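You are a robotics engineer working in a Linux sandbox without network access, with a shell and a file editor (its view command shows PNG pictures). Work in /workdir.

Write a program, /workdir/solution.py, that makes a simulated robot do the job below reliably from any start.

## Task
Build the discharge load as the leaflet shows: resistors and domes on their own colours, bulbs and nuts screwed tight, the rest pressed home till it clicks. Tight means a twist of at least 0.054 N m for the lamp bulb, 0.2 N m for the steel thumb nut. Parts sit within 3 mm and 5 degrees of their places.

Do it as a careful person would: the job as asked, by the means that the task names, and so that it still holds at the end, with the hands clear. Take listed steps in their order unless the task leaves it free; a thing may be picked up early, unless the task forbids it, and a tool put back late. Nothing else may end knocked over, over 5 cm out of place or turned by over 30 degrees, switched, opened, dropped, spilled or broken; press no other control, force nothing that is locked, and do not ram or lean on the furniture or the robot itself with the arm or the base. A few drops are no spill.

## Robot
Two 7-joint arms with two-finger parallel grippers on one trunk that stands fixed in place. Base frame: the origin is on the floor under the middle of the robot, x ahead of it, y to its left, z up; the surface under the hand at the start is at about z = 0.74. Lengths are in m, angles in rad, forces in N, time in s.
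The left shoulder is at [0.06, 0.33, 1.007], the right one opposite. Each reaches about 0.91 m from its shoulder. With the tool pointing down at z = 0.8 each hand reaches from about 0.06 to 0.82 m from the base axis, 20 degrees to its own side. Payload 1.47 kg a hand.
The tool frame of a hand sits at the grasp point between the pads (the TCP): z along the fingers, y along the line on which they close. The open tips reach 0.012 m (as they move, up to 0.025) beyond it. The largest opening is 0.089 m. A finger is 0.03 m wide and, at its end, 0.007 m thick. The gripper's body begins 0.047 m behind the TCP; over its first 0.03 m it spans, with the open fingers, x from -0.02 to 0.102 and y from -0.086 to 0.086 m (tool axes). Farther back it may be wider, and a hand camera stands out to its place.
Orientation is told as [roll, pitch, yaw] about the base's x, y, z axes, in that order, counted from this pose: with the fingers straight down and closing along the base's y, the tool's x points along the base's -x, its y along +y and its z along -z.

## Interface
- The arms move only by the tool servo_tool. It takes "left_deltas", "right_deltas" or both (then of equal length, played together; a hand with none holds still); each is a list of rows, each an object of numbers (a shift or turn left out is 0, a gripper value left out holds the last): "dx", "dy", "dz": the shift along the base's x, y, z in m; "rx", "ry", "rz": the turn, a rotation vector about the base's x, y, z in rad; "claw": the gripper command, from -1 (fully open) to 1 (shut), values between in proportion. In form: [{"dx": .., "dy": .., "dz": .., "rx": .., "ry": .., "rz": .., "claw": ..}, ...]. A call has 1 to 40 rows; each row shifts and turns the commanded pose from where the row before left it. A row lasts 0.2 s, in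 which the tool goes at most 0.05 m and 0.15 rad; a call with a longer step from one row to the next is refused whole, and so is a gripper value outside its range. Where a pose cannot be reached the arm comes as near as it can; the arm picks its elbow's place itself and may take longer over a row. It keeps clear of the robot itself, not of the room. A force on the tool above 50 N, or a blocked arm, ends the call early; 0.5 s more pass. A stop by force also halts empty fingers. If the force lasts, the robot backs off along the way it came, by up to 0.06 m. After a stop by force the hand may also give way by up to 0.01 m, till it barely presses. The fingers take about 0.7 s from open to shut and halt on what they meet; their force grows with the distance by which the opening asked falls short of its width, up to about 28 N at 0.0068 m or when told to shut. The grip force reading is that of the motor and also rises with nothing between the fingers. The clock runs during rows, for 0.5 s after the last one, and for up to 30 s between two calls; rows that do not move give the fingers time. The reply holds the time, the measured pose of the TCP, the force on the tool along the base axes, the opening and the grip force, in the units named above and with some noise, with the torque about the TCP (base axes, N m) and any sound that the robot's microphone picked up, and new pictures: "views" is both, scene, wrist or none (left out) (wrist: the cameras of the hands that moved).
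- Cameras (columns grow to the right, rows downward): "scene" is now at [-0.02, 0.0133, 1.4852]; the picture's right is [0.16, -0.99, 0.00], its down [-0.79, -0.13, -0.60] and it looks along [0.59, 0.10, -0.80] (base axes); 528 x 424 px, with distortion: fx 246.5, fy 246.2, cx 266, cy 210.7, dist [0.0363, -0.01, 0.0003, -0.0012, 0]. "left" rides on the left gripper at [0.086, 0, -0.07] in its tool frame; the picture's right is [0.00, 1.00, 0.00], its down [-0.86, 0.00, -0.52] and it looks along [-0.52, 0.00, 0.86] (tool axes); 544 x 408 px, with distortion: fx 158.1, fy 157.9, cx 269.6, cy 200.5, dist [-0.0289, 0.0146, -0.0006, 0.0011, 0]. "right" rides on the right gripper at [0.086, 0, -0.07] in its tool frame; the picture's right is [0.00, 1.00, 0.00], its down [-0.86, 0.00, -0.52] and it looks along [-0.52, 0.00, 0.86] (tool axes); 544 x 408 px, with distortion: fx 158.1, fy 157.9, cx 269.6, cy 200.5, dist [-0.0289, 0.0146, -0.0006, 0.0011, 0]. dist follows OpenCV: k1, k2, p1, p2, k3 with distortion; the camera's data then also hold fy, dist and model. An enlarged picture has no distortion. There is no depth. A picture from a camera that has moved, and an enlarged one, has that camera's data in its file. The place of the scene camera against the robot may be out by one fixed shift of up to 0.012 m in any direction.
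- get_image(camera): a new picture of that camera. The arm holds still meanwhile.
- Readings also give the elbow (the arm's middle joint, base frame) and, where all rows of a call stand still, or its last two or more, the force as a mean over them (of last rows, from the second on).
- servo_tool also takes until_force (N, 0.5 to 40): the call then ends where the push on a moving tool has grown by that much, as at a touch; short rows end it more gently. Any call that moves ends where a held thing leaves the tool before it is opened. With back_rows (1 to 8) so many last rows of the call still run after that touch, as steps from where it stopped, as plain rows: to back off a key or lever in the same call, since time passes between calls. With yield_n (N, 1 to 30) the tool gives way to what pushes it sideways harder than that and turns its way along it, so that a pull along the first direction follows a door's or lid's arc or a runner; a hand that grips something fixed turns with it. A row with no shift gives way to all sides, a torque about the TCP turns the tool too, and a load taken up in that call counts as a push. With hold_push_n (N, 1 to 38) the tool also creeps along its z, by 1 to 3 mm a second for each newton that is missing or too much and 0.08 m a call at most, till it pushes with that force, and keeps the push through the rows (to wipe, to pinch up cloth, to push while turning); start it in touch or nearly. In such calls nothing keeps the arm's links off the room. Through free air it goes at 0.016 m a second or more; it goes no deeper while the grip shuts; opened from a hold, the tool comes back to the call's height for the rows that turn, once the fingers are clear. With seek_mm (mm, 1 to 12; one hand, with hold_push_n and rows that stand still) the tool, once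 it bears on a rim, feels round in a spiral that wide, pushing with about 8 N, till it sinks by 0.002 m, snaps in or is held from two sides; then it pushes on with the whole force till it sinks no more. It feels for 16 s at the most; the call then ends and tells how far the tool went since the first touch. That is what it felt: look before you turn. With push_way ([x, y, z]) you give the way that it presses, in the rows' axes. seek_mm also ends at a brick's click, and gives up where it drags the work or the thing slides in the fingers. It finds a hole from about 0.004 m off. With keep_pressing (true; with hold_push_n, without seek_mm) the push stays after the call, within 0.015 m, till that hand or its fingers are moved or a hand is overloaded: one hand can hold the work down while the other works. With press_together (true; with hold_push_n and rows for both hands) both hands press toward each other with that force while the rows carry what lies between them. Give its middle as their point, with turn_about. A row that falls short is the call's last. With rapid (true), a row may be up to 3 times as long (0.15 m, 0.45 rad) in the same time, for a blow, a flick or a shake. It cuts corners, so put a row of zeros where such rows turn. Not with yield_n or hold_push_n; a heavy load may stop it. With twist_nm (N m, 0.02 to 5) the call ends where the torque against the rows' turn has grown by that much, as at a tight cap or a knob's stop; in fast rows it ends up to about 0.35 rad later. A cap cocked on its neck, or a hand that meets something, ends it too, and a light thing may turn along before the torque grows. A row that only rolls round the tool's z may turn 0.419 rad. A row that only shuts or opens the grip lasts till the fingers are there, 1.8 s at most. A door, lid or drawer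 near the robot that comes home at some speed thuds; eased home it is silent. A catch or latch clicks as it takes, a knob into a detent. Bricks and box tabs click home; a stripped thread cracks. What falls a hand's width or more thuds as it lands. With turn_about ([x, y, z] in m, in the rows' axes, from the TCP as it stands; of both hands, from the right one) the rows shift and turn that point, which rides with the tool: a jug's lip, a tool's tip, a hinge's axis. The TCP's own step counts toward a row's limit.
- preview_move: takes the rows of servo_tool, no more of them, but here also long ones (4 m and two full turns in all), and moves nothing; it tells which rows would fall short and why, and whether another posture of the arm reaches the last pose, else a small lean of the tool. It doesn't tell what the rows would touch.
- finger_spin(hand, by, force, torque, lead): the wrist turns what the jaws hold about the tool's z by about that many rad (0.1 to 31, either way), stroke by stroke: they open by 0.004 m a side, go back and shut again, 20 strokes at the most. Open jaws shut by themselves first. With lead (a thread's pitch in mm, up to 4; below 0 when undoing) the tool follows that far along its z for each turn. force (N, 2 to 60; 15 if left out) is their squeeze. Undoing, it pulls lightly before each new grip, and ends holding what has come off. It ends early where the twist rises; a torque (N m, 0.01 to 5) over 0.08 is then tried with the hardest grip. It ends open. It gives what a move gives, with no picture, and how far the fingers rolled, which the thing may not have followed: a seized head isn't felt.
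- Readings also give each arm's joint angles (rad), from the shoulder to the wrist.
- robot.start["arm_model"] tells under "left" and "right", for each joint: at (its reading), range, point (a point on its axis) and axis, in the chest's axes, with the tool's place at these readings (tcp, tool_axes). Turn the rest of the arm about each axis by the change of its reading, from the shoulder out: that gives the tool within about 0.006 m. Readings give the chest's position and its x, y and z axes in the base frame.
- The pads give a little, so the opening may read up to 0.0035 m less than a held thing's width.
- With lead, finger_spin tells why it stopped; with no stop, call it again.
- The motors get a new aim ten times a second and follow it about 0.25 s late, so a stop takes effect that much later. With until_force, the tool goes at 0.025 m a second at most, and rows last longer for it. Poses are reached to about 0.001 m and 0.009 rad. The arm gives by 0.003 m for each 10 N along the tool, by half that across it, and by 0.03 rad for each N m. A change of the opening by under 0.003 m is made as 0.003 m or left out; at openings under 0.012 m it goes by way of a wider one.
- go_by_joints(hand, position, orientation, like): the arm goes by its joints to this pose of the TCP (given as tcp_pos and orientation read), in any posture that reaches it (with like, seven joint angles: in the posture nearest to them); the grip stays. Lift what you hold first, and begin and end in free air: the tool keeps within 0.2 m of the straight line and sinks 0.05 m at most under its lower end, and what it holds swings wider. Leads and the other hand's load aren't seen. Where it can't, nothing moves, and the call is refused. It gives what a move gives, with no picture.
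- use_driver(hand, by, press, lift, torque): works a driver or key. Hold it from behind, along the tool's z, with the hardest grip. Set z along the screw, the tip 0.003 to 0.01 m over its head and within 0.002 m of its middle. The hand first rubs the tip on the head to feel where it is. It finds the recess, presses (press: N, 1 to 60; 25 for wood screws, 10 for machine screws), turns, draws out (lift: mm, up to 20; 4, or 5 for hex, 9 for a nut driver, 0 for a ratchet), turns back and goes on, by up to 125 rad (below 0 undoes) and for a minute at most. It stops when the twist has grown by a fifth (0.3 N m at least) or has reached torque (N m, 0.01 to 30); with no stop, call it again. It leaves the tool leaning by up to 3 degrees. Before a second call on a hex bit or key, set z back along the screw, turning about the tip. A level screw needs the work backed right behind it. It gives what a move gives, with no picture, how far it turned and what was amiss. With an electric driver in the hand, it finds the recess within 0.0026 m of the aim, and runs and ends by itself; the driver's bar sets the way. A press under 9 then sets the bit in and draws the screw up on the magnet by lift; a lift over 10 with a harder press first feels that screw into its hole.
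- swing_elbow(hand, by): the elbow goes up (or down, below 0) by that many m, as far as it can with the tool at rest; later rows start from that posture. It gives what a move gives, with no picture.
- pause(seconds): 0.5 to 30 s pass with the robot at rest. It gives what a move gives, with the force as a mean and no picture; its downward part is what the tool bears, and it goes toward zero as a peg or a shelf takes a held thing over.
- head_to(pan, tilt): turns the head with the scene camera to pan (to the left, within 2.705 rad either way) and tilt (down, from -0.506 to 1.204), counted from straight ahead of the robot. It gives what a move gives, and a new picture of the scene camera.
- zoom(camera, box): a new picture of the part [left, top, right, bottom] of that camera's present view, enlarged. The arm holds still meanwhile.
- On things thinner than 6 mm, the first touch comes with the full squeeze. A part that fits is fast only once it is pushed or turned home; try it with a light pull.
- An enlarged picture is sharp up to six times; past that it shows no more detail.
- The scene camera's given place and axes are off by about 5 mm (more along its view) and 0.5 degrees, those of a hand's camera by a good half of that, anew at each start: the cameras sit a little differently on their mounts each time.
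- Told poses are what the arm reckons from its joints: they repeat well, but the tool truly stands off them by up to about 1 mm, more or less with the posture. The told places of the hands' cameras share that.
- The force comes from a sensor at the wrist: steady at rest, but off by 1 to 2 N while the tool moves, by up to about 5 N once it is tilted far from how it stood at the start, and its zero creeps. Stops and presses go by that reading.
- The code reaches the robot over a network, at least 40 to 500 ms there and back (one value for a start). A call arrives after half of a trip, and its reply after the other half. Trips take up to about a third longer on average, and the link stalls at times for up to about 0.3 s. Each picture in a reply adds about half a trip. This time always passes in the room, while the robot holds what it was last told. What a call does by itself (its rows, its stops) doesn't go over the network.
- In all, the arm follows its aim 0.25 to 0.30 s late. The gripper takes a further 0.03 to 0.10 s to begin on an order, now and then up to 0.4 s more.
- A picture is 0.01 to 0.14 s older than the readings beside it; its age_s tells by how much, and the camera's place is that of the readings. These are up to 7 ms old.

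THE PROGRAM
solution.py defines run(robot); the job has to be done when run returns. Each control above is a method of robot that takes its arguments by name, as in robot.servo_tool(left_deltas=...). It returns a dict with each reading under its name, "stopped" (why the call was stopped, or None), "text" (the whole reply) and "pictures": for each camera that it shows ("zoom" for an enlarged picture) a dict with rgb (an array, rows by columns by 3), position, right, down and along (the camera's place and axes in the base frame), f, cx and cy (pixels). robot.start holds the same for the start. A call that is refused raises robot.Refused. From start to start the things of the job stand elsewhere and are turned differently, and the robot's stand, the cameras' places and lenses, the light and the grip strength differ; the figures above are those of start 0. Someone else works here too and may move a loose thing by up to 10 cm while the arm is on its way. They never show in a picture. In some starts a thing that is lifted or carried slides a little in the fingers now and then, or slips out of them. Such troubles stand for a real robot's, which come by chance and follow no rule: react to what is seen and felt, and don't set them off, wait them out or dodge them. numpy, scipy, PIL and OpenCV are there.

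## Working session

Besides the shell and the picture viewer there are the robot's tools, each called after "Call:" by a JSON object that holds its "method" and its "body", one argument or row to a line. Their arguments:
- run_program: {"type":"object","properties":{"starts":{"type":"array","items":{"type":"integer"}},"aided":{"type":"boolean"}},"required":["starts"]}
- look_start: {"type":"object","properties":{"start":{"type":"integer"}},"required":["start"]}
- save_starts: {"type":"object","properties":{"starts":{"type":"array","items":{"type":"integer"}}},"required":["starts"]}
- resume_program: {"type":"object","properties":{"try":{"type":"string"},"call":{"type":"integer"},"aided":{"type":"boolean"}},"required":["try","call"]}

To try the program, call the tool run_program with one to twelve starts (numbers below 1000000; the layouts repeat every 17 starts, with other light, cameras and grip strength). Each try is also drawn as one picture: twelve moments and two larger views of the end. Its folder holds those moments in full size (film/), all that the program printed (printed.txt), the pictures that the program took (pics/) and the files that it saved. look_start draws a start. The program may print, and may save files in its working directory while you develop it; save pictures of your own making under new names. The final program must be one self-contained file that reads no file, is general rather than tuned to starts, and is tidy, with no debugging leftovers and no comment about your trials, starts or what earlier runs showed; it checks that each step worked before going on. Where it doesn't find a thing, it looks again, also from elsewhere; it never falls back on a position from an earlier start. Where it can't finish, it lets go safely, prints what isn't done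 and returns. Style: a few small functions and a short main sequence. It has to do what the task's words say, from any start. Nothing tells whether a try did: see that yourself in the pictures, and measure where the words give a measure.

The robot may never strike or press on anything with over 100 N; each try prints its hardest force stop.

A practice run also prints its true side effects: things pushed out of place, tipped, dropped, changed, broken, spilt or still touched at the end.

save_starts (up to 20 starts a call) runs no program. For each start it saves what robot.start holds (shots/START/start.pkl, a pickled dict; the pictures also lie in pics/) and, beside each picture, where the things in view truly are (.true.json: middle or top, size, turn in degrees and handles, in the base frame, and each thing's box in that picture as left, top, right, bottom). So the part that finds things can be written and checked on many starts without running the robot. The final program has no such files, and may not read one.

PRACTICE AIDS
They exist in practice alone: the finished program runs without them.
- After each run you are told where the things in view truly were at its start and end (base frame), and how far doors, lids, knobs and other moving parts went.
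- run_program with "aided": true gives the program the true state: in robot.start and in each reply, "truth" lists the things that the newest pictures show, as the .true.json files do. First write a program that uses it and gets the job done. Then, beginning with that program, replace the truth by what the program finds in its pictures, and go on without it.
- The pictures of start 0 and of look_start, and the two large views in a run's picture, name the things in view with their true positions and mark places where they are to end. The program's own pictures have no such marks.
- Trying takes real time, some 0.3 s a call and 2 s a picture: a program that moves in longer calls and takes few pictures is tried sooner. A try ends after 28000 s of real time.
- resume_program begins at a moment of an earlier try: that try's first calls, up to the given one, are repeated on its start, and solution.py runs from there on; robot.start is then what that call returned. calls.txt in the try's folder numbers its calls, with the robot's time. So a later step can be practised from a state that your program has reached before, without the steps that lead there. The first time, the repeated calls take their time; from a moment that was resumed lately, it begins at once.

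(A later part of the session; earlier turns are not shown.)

Call:
{"method": "run_program", "body": {
  "starts": [26,27,28,29,30,31,32,33]
}}

```text
start 26: the program ran to its end; ended at 10 s after 10 calls; force stops 0; side effects: none; picture: runs/007_start26/film.png
truly, at the start (base frame, m): fan bridge middle [0.708, 0.345, 0.761], turned -98.0 degrees; green power resistor middle [0.432, 0.266, 0.749], turned -45.0 degrees; brown power resistor middle [0.453, 0.138, 0.749], turned -39.0 degrees; blue power resistor middle [0.451, 0.415, 0.749], turned -116.0 degrees; cooling fan middle [0.565, 0.447, 0.752], turned -81.0 degrees; fan guard middle [0.661, 0.529, 0.748], turned -145.0 degrees; cartridge fuse middle [0.813, -0.254, 0.747], turned 89.0 degrees; lamp bulb middle [0.523, -0.174, 0.754], turned 141.0 degrees; red lamp dome middle [0.539, -0.451, 0.758], turned 147.0 degrees; link plug middle [0.803, -0.154, 0.746], turned 165.0 degrees; steel thumb nut middle [0.69, -0.351, 0.746], turned -37.0 degrees; cartridge fuse middle [0.423, -0.281, 0.747], turned 14.0 degrees; lamp bulb middle [0.8, -0.412, 0.751], turned -134.0 degrees; green lamp dome middle [0.422, -0.077, 0.758], turned 50.0 degrees; link plug middle [0.408, -0.208, 0.746], turned 16.0 degrees; steel thumb nut middle [0.856, -0.376, 0.746], turned -175.0 degrees
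truly, at the end (base frame, m): fan bridge middle [0.708, 0.345, 0.761], turned -98.0 degrees; green power resistor middle [0.432, 0.266, 0.749], turned -45.0 degrees; brown power resistor middle [0.453, 0.138, 0.749], turned -39.0 degrees; blue power resistor middle [0.451, 0.415, 0.749], turned -116.0 degrees; cooling fan middle [0.565, 0.447, 0.752], turned -81.0 degrees; fan guard middle [0.661, 0.529, 0.748], turned -145.0 degrees; cartridge fuse middle [0.813, -0.254, 0.747], turned 89.0 degrees; lamp bulb middle [0.523, -0.174, 0.754], turned 141.0 degrees; red lamp dome middle [0.539, -0.451, 0.758], turned 147.0 degrees; link plug middle [0.803, -0.154, 0.746], turned 165.0 degrees; steel thumb nut middle [0.69, -0.351, 0.746], turned -37.0 degrees; cartridge fuse middle [0.423, -0.281, 0.747], turned 14.0 degrees; lamp bulb middle [0.8, -0.412, 0.751], turned -134.0 degrees; green lamp dome middle [0.422, -0.077, 0.758], turned 50.0 degrees; link plug middle [0.408, -0.208, 0.746], turned 16.0 degrees; steel thumb nut middle [0.856, -0.376, 0.746], turned -175.0 degrees

start 27: the program ran to its end; ended at 10 s after 10 calls; force stops 0; side effects: none; picture: runs/007_start27/film.png
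truly, at the start (base frame, m): fan bridge middle [0.694, 0.22, 0.761], turned -89.0 degrees; green power resistor middle [0.703, -0.045, 0.749], turned -78.0 degrees; brown power resistor middle [0.76, 0.242, 0.749], turned -90.0 degrees; blue power resistor middle [0.477, 0.125, 0.749], turned -71.0 degrees; cooling fan middle [0.548, 0.289, 0.752], turned -103.0 degrees; fan guard middle [0.432, -0.12, 0.748], turned 38.0 degrees; cartridge fuse middle [0.634, -0.606, 0.747], turned -164.0 degrees; lamp bulb middle [0.739, -0.143, 0.751], turned 74.0 degrees; red lamp dome middle [0.352, -0.32, 0.758], turned -109.0 degrees; link plug middle [0.564, -0.587, 0.746], turned 88.0 degrees; steel thumb nut middle [0.765, -0.419, 0.746], turned -1.0 degrees; cartridge fuse middle [0.766, -0.227, 0.747], turned -77.0 degrees; lamp bulb middle [0.451, -0.264, 0.751], turned 74.0 degrees; green lamp dome middle [0.843, -0.522, 0.758], turned -96.0 degrees; link plug middle [0.694, -0.408, 0.746], turned -9.0 degrees; steel thumb nut middle [0.668, -0.501, 0.746], turned -6.0 degrees
truly, at the end (base frame, m): fan bridge middle [0.694, 0.22, 0.761], turned -89.0 degrees; green power resistor middle [0.703, -0.045, 0.749], turned -78.0 degrees; brown power resistor middle [0.76, 0.242, 0.749], turned -90.0 degrees; blue power resistor middle [0.477, 0.125, 0.749], turned -71.0 degrees; cooling fan middle [0.548, 0.289, 0.752], turned -103.0 degrees; fan guard middle [0.432, -0.12, 0.748], turned 38.0 degrees; cartridge fuse middle [0.634, -0.606, 0.747], turned -164.0 degrees; lamp bulb middle [0.739, -0.143, 0.751], turned 74.0 degrees; red lamp dome middle [0.352, -0.32, 0.758], turned -109.0 degrees; link plug middle [0.564, -0.587, 0.746], turned 88.0 degrees; steel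 thumb nut middle [0.765, -0.419, 0.746], turned -1.0 degrees; cartridge fuse middle [0.766, -0.227, 0.747], turned -77.0 degrees; lamp bulb middle [0.451, -0.264, 0.751], turned 74.0 degrees; green lamp dome middle [0.843, -0.522, 0.758], turned -96.0 degrees; link plug middle [0.694, -0.408, 0.746], turned -9.0 degrees; steel thumb nut middle [0.668, -0.501, 0.746], turned -6.0 degrees

start 28: the program ran to its end; ended at 9 s after 10 calls; force stops 0; side effects: none; picture: runs/007_start28/film.png
truly, at the start (base frame, m): fan bridge middle [0.689, 0.409, 0.761], turned -98.0 degrees; green power resistor middle [0.465, 0.213, 0.749], turned 5.0 degrees; brown power resistor middle [0.436, 0.515, 0.749], turned 171.0 degrees; blue power resistor middle [0.596, 0.583, 0.749], turned -18.0 degrees; cooling fan middle [0.584, 0.485, 0.752], turned -71.0 degrees; fan guard middle [0.343, 0.408, 0.748], turned -43.0 degrees; cartridge fuse middle [0.455, 0.055, 0.747], turned -121.0 degrees; lamp bulb middle [0.488, -0.344, 0.751], turned -134.0 degrees; red lamp dome middle [0.89, -0.162, 0.758], turned 2.0 degrees; link plug middle [0.389, -0.206, 0.746], turned 156.0 degrees; steel thumb nut middle [0.703, -0.293, 0.746], turned 85.0 degrees; cartridge fuse middle [0.447, -0.123, 0.747], turned -138.0 degrees; lamp bulb middle [0.651, -0.44, 0.751], turned 133.0 degrees; green lamp dome middle [0.532, -0.408, 0.758], turned -14.0 degrees; link plug middle [0.738, -0.391, 0.746], turned 176.0 degrees; steel thumb nut middle [0.877, -0.273, 0.746], turned -165.0 degrees
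truly, at the end (base frame, m): fan bridge middle [0.689, 0.409, 0.761], turned -98.0 degrees; green power resistor middle [0.465, 0.213, 0.749], turned 5.0 degrees; brown power resistor middle [0.436, 0.515, 0.749], turned 171.0 degrees; blue power resistor middle [0.596, 0.583, 0.749], turned -18.0 degrees; cooling fan middle [0.584, 0.485, 0.752], turned -71.0 degrees; fan guard middle [0.343, 0.408, 0.748], turned -43.0 degrees; cartridge fuse middle [0.455, 0.055, 0.747], turned -121.0 degrees; lamp bulb middle [0.488, -0.344, 0.751], turned -134.0 degrees; red lamp dome middle [0.89, -0.162, 0.758], turned 2.0 degrees; link plug middle [0.389, -0.206, 0.746], turned 156.0 degrees; steel thumb nut middle [0.703, -0.293, 0.746], turned 85.0 degrees; cartridge fuse middle [0.447, -0.123, 0.747], turned -138.0 degrees; lamp bulb middle [0.651, -0.44, 0.751], turned 133.0 degrees; green lamp dome middle [0.532, -0.408, 0.758], turned -14.0 degrees; link plug middle [0.738, -0.391, 0.746], turned 176.0 degrees; steel thumb nut middle [0.877, -0.273, 0.746], turned -165.0 degrees

start 29: the program ran to its end; ended at 13 s after 10 calls; force stops 0; side effects: none; picture: runs/007_start29/film.png
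truly, at the start (base frame, m): fan bridge middle [0.696, 0.335, 0.761], turned -94.0 degrees; green power resistor middle [0.434, 0.219, 0.749], turned -16.0 degrees; brown power resistor middle [0.439, 0.029, 0.749], turned 169.0 degrees; blue power resistor middle [0.477, 0.087, 0.749], turned -19.0 degrees; cooling fan middle [0.344, 0.385, 0.752], turned 44.0 degrees; fan guard middle [0.789, 0.482, 0.748], turned -105.0 degrees; cartridge fuse middle [0.429, -0.018, 0.747], turned -21.0 degrees; lamp bulb middle [0.687, -0.228, 0.751], turned -65.0 degrees; red lamp dome middle [0.69, -0.368, 0.769], turned -90.0 degrees; link plug middle [0.558, -0.307, 0.754], turned -32.0 degrees; steel thumb nut middle [0.815, -0.242, 0.746], turned 76.0 degrees; cartridge fuse middle [0.692, -0.417, 0.747], turned 166.0 degrees; lamp bulb middle [0.419, -0.093, 0.751], turned -95.0 degrees; green lamp dome middle [0.902, -0.315, 0.758], turned 48.0 degrees; link plug middle [0.686, -0.173, 0.746], turned -92.0 degrees; steel thumb nut middle [0.647, -0.468, 0.746], turned 38.0 degrees
truly, at the end (base frame, m): fan bridge middle [0.696, 0.335, 0.761], turned -94.0 degrees; green power resistor middle [0.434, 0.219, 0.749], turned -16.0 degrees; brown power resistor middle [0.439, 0.029, 0.749], turned 169.0 degrees; blue power resistor middle [0.477, 0.087, 0.749], turned -19.0 degrees; cooling fan middle [0.344, 0.385, 0.752], turned 44.0 degrees; fan guard middle [0.789, 0.482, 0.748], turned -105.0 degrees; cartridge fuse middle [0.429, -0.018, 0.747], turned -21.0 degrees; lamp bulb middle [0.687, -0.228, 0.751], turned -65.0 degrees; red lamp dome middle [0.69, -0.368, 0.769], turned -90.0 degrees; link plug middle [0.558, -0.307, 0.754], turned -32.0 degrees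; steel thumb nut middle [0.815, -0.242, 0.746], turned 76.0 degrees; cartridge fuse middle [0.692, -0.417, 0.747], turned 166.0 degrees; lamp bulb middle [0.419, -0.093, 0.751], turned -95.0 degrees; green lamp dome middle [0.902, -0.315, 0.758], turned 48.0 degrees; link plug middle [0.686, -0.173, 0.746], turned -92.0 degrees; steel thumb nut middle [0.647, -0.468, 0.746], turned 38.0 degrees

start 30: the program ran to its end; ended at 12 s after 10 calls; force stops 0; side effects: none; picture: runs/007_start30/film.png
truly, at the start (base frame, m): fan bridge middle [0.695, 0.32, 0.761], turned -81.0 degrees; green power resistor middle [0.633, 0.508, 0.749], turned -54.0 degrees; brown power resistor middle [0.458, 0.413, 0.749], turned -103.0 degrees; blue power resistor middle [0.423, 0.125, 0.749], turned -47.0 degrees; cooling fan middle [0.546, 0.485, 0.752], turned 88.0 degrees; fan guard middle [0.4, 0.24, 0.748], turned 79.0 degrees; cartridge fuse middle [0.49, -0.399, 0.747], turned 109.0 degrees; lamp bulb middle [0.668, -0.231, 0.751], turned -75.0 degrees; red lamp dome middle [0.75, -0.276, 0.758], turned 149.0 degrees; link plug middle [0.556, -0.478, 0.746], turned 18.0 degrees; steel thumb nut middle [0.442, -0.089, 0.746], turned -22.0 degrees; cartridge fuse middle [0.736, -0.006, 0.747], turned -75.0 degrees; lamp bulb middle [0.382, -0.275, 0.751], turned 14.0 degrees; green lamp dome middle [0.754, -0.463, 0.758], turned 90.0 degrees; link plug middle [0.764, -0.346, 0.746], turned 58.0 degrees; steel thumb nut middle [0.826, -0.21, 0.746], turned 152.0 degrees
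truly, at the end (base frame, m): fan bridge middle [0.695, 0.32, 0.761], turned -81.0 degrees; green power resistor middle [0.633, 0.508, 0.749], turned -54.0 degrees; brown power resistor middle [0.458, 0.413, 0.749], turned -103.0 degrees; blue power resistor middle [0.423, 0.125, 0.749], turned -47.0 degrees; cooling fan middle [0.546, 0.485, 0.752], turned 88.0 degrees; fan guard middle [0.4, 0.24, 0.748], turned 79.0 degrees; cartridge fuse middle [0.49, -0.399, 0.747], turned 109.0 degrees; lamp bulb middle [0.668, -0.231, 0.751], turned -75.0 degrees; red lamp dome middle [0.75, -0.276, 0.758], turned 149.0 degrees; link plug middle [0.556, -0.478, 0.746], turned 18.0 degrees; steel thumb nut middle [0.442, -0.089, 0.746], turned -22.0 degrees; cartridge fuse middle [0.736, -0.006, 0.747], turned -75.0 degrees; lamp bulb middle [0.382, -0.275, 0.751], turned 14.0 degrees; green lamp dome middle [0.754, -0.463, 0.758], turned 90.0 degrees; link plug middle [0.764, -0.346, 0.746], turned 58.0 degrees; steel thumb nut middle [0.826, -0.21, 0.746], turned 152.0 degrees

start 31: the program ran to its end; ended at 12 s after 10 calls; force stops 0; side effects: none; picture: runs/007_start31/film.png
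truly, at the start (base frame, m): fan bridge middle [0.704, 0.304, 0.761], turned -99.0 degrees; green power resistor middle [0.439, 0.22, 0.749], turned -113.0 degrees; brown power resistor middle [0.582, 0.352, 0.749], turned -177.0 degrees; blue power resistor middle [0.471, 0.469, 0.749], turned 90.0 degrees; cooling fan middle [0.431, 0.367, 0.752], turned -2.0 degrees; fan guard middle [0.643, 0.479, 0.748], turned 72.0 degrees; cartridge fuse middle [0.445, 0.043, 0.747], turned 173.0 degrees; lamp bulb middle [0.596, -0.388, 0.759], turned -99.0 degrees; red lamp dome middle [0.677, -0.232, 0.758], turned 88.0 degrees; link plug middle [0.381, -0.191, 0.746], turned 133.0 degrees; steel thumb nut middle [0.744, -0.274, 0.746], turned -149.0 degrees; cartridge fuse middle [0.894, -0.231, 0.747], turned -33.0 degrees; lamp bulb middle [0.897, -0.276, 0.751], turned -120.0 degrees; green lamp dome middle [0.67, -0.562, 0.758], turned 169.0 degrees; link plug middle [0.745, -0.432, 0.746], turned 109.0 degrees; steel thumb nut middle [0.713, -0.361, 0.746], turned -154.0 degrees
truly, at the end (base frame, m): fan bridge middle [0.704, 0.304, 0.761], turned -99.0 degrees; green power resistor middle [0.439, 0.22, 0.749], turned -113.0 degrees; brown power resistor middle [0.582, 0.352, 0.749], turned -177.0 degrees; blue power resistor middle [0.471, 0.469, 0.749], turned 90.0 degrees; cooling fan middle [0.431, 0.367, 0.752], turned -2.0 degrees; fan guard middle [0.643, 0.479, 0.748], turned 72.0 degrees; cartridge fuse middle [0.445, 0.043, 0.747], turned 173.0 degrees; lamp bulb middle [0.596, -0.388, 0.759], turned -99.0 degrees; red lamp dome middle [0.677, -0.232, 0.758], turned 88.0 degrees; link plug middle [0.381, -0.191, 0.746], turned 133.0 degrees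; steel thumb nut middle [0.744, -0.274, 0.746], turned -149.0 degrees; cartridge fuse middle [0.894, -0.231, 0.747], turned -33.0 degrees; lamp bulb middle [0.897, -0.276, 0.751], turned -120.0 degrees; green lamp dome middle [0.67, -0.562, 0.758], turned 169.0 degrees; link plug middle [0.745, -0.432, 0.746], turned 109.0 degrees; steel thumb nut middle [0.713, -0.361, 0.746], turned -154.0 degrees
 line 474, in run
    try: main(Logged(robot))
         ~~~~^^^^^^^^^^^^^^^
  File "solution.py", line 493, in main
    robot.zoom(camera='scene',box=[u-w/2,v-h/2,u+w/2,v+h/2])
    ~~~~~~~~~~^^^^^^^^^^^^^^^^^^^^^^^^^^^^^^^^^^^^^^^^^^^^^^
  File "solution.py", line 464, in call
    try: r = getattr(self.r, name)(**kw)
             ~~~~~~~~~~~~~~~~~~~~~^^^^^^
           ~~~~~~~~~~~~^^
Refused: 528.094 is not a number from 0 to 528

start 32: the program ran to its end; ended at 9 s after 10 calls; force stops 0; side effects: none; picture: runs/007_start32/film.png
truly, at the start (base frame, m): fan bridge middle [0.704, 0.306, 0.761], turned -100.0 degrees; green power resistor middle [0.45, 0.113, 0.749], turned 6.0 degrees; brown power resistor middle [0.667, 0.464, 0.749], turned -170.0 degrees; blue power resistor middle [0.58, 0.233, 0.757], turned -47.0 degrees; cooling fan middle [0.525, 0.443, 0.752], turned 93.0 degrees; fan guard middle [0.348, 0.206, 0.748], turned 33.0 degrees; cartridge fuse middle [0.483, 0.064, 0.747], turned 42.0 degrees; lamp bulb middle [0.555, -0.21, 0.751], turned 91.0 degrees; red lamp dome middle [0.91, -0.258, 0.758], turned 131.0 degrees; link plug middle [0.703, -0.375, 0.746], turned -7.0 degrees; steel thumb nut middle [0.728, -0.26, 0.746], turned 89.0 degrees; cartridge fuse middle [0.436, -0.41, 0.747], turned 74.0 degrees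; lamp bulb middle [0.831, -0.414, 0.751], turned 165.0 degrees; green lamp dome middle [0.76, -0.527, 0.758], turned -137.0 degrees; link plug middle [0.836, -0.323, 0.746], turned 31.0 degrees; steel thumb nut middle [0.529, -0.519, 0.746], turned 175.0 degrees
truly, at the end (base frame, m): fan bridge middle [0.704, 0.306, 0.761], turned -100.0 degrees; green power resistor middle [0.45, 0.113, 0.749], turned 6.0 degrees; brown power resistor middle [0.667, 0.464, 0.749], turned -170.0 degrees; blue power resistor middle [0.58, 0.233, 0.757], turned -47.0 degrees; cooling fan middle [0.525, 0.443, 0.752], turned 93.0 degrees; fan guard middle [0.348, 0.206, 0.748], turned 33.0 degrees; cartridge fuse middle [0.483, 0.064, 0.747], turned 42.0 degrees; lamp bulb middle [0.555, -0.21, 0.751], turned 91.0 degrees; red lamp dome middle [0.91, -0.258, 0.758], turned 131.0 degrees; link plug middle [0.703, -0.375, 0.746], turned -7.0 degrees; steel thumb nut middle [0.728, -0.26, 0.746], turned 89.0 degrees; cartridge fuse middle [0.436, -0.41, 0.747], turned 74.0 degrees; lamp bulb middle [0.831, -0.414, 0.751], turned 165.0 degrees; green lamp dome middle [0.76, -0.527, 0.758], turned -137.0 degrees; link plug middle [0.836, -0.323, 0.746], turned 31.0 degrees; steel thumb nut middle [0.529, -0.519, 0.746], turned 175.0 degrees

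start 33: the program ran to its end; ended at 10 s after 10 calls; force stops 0; side effects: none; picture: runs/007_start33/film.png
truly, at the start (base frame, m): fan bridge middle [0.72, 0.429, 0.761], turned -81.0 degrees; green power resistor middle [0.391, 0.459, 0.749], turned -61.0 degrees; brown power resistor middle [0.517, 0.277, 0.749], turned -24.0 degrees; blue power resistor middle [0.689, 0.581, 0.749], turned 166.0 degrees; cooling fan middle [0.522, 0.637, 0.752], turned -172.0 degrees; fan guard middle [0.903, 0.343, 0.748], turned 138.0 degrees; cartridge fuse middle [0.518, 0.148, 0.747], turned 179.0 degrees; lamp bulb middle [0.431, 0.015, 0.751], turned -84.0 degrees; red lamp dome middle [0.46, -0.371, 0.758], turned -11.0 degrees; link plug middle [0.689, -0.173, 0.754], turned 101.0 degrees; steel thumb nut middle [0.842, -0.322, 0.746], turned 35.0 degrees; cartridge fuse middle [0.827, -0.232, 0.747], turned -25.0 degrees; lamp bulb middle [0.6, -0.361, 0.751], turned 111.0 degrees; green lamp dome middle [0.779, -0.358, 0.758], turned -65.0 degrees; link plug middle [0.753, -0.19, 0.746], turned 41.0 degrees; steel thumb nut middle [0.468, -0.259, 0.746], turned -50.0 degrees
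truly, at the end (base frame, m): fan bridge middle [0.72, 0.429, 0.761], turned -81.0 degrees; green power resistor middle [0.391, 0.459, 0.749], turned -61.0 degrees; brown power resistor middle [0.517, 0.277, 0.749], turned -24.0 degrees; blue power resistor middle [0.689, 0.581, 0.749], turned 166.0 degrees; cooling fan middle [0.522, 0.637, 0.752], turned -172.0 degrees; fan guard middle [0.903, 0.343, 0.748], turned 138.0 degrees; cartridge fuse middle [0.518, 0.148, 0.747], turned 179.0 degrees; lamp bulb middle [0.431, 0.015, 0.751], turned -84.0 degrees; red lamp dome middle [0.46, -0.371, 0.758], turned -11.0 degrees; link plug middle [0.689, -0.173, 0.754], turned 101.0 degrees; steel thumb nut middle [0.842, -0.322, 0.746], turned 35.0 degrees; cartridge fuse middle [0.827, -0.232, 0.747], turned -25.0 degrees; lamp bulb middle [0.6, -0.361, 0.751], turned 111.0 degrees; green lamp dome middle [0.779, -0.358, 0.758], turned -65.0 degrees; link plug middle [0.753, -0.19, 0.746], turned 41.0 degrees; steel thumb nut middle [0.468, -0.259, 0.746], turned -50.0 degrees
```

```bash
cd /workdir; ls -la . src exp tools tmp runs | head -150; wc -l src/*
```

```text
.:
total 68
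drwxr-xr-x 10 agent agent  4096 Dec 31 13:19 .
drwxr-xr-x 22 root  root   4096 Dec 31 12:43 ..
drwxr-xr-x  2 agent agent  4096 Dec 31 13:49 exp
drwxr-xr-x  2 agent agent  4096 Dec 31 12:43 pics
drwxr-xr-x 23 agent agent  4096 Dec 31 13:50 runs
drwxr-xr-x 19 agent agent  4096 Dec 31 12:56 shots
-rw-r--r--  1 agent agent 24552 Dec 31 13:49 solution.py
drwxr-xr-x  2 agent agent  4096 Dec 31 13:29 src
drwxr-xr-x  3 agent agent  4096 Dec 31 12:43 start0
drwxr-xr-x  2 agent agent  4096 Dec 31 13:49 tmp
drwxr-xr-x  2 agent agent  4096 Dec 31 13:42 tools

exp:
total 24
drwxr-xr-x  2 agent agent 4096 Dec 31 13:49 .
drwxr-xr-x 10 agent agent 4096 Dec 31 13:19 ..
-rw-r--r--  1 agent agent 1134 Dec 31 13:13 dev.py
-rw-r--r--  1 agent agent 2854 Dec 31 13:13 e1.py
-rw-r--r--  1 agent agent 2700 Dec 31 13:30 e2.py
-rw-r--r--  1 agent agent  857 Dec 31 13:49 e3.py

runs:
total 92
drwxr-xr-x 23 agent agent 4096 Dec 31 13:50 .
drwxr-xr-x 10 agent agent 4096 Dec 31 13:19 ..
drwxr-xr-x  3 agent agent 4096 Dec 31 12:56 002_start1
drwxr-xr-x  4 agent agent 4096 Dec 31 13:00 003_start0
drwxr-xr-x  4 agent agent 4096 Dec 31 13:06 004_start0
drwxr-xr-x  4 agent agent 4096 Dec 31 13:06 004_start1
drwxr-xr-x  4 agent agent 4096 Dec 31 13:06 004_start2
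drwxr-xr-x  4 agent agent 4096 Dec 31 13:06 004_start3
drwxr-xr-x  4 agent agent 4096 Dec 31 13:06 004_start4
drwxr-xr-x  4 agent agent 4096 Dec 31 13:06 004_start5
drwxr-xr-x  4 agent agent 4096 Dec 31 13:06 004_start6
drwxr-xr-x  4 agent agent 4096 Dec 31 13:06 004_start7
drwxr-xr-x  4 agent agent 4096 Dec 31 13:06 004_start8
drwxr-xr-x  4 agent agent 4096 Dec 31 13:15 005_start0
drwxr-xr-x  4 agent agent 4096 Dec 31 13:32 006_start17
drwxr-xr-x  4 agent agent 4096 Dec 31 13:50 007_start26
drwxr-xr-x  4 agent agent 4096 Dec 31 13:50 007_start27
drwxr-xr-x  4 agent agent 4096 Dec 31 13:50 007_start28
drwxr-xr-x  4 agent agent 4096 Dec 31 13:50 007_start29
drwxr-xr-x  4 agent agent 4096 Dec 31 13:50 007_start30
drwxr-xr-x  4 agent agent 4096 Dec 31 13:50 007_start31
drwxr-xr-x  4 agent agent 4096 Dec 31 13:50 007_start32
drwxr-xr-x  4 agent agent 4096 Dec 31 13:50 007_start33

src:
total 44
drwxr-xr-x  2 agent agent 4096 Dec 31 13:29 .
drwxr-xr-x 10 agent agent 4096 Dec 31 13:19 ..
-rw-r--r--  1 agent agent 1075 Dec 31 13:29 a_geometry.py
-rw-r--r--  1 agent agent 3642 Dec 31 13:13 b_arm.py
-rw-r--r--  1 agent agent 5433 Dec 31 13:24 c_shapes.py
-rw-r--r--  1 agent agent 1726 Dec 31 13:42 d_hand.py
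-rw-r--r--  1 agent agent 4836 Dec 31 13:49 d_kit.py
-rw-r--r--  1 agent agent 5849 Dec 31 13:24 e_view.py

tmp:
total 4560
drwxr-xr-x  2 agent agent    4096 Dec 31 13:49 .
drwxr-xr-x 10 agent agent    4096 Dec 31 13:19 ..
-rw-r--r--  1 agent agent 1827863 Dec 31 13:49 a.png
-rw-r--r--  1 agent agent 2806622 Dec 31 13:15 b.png
-rw-r--r--  1 agent agent    3176 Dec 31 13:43 board.pkl
-rw-r--r--  1 agent agent    5136 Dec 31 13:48 m.py
-rw-r--r--  1 agent agent    6092 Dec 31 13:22 t.py

tools:
total 28
drwxr-xr-x  2 agent agent 4096 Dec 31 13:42 .
drwxr-xr-x 10 agent agent 4096 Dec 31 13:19 ..
-rw-r--r--  1 agent agent 2532 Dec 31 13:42 ba.py
-rw-r--r--  1 agent agent 1377 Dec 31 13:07 cam.py
-rw-r--r--  1 agent agent  602 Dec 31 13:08 kin.py
-rw-r--r--  1 agent agent 1004 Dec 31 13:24 lib.py
-rw-r--r--  1 agent agent  830 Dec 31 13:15 mont.py
   51 src/a_geometry.py
   59 src/b_arm.py
  106 src/c_shapes.py
   38 src/d_hand.py
   85 src/d_kit.py
  111 src/e_view.py
  450 total
```

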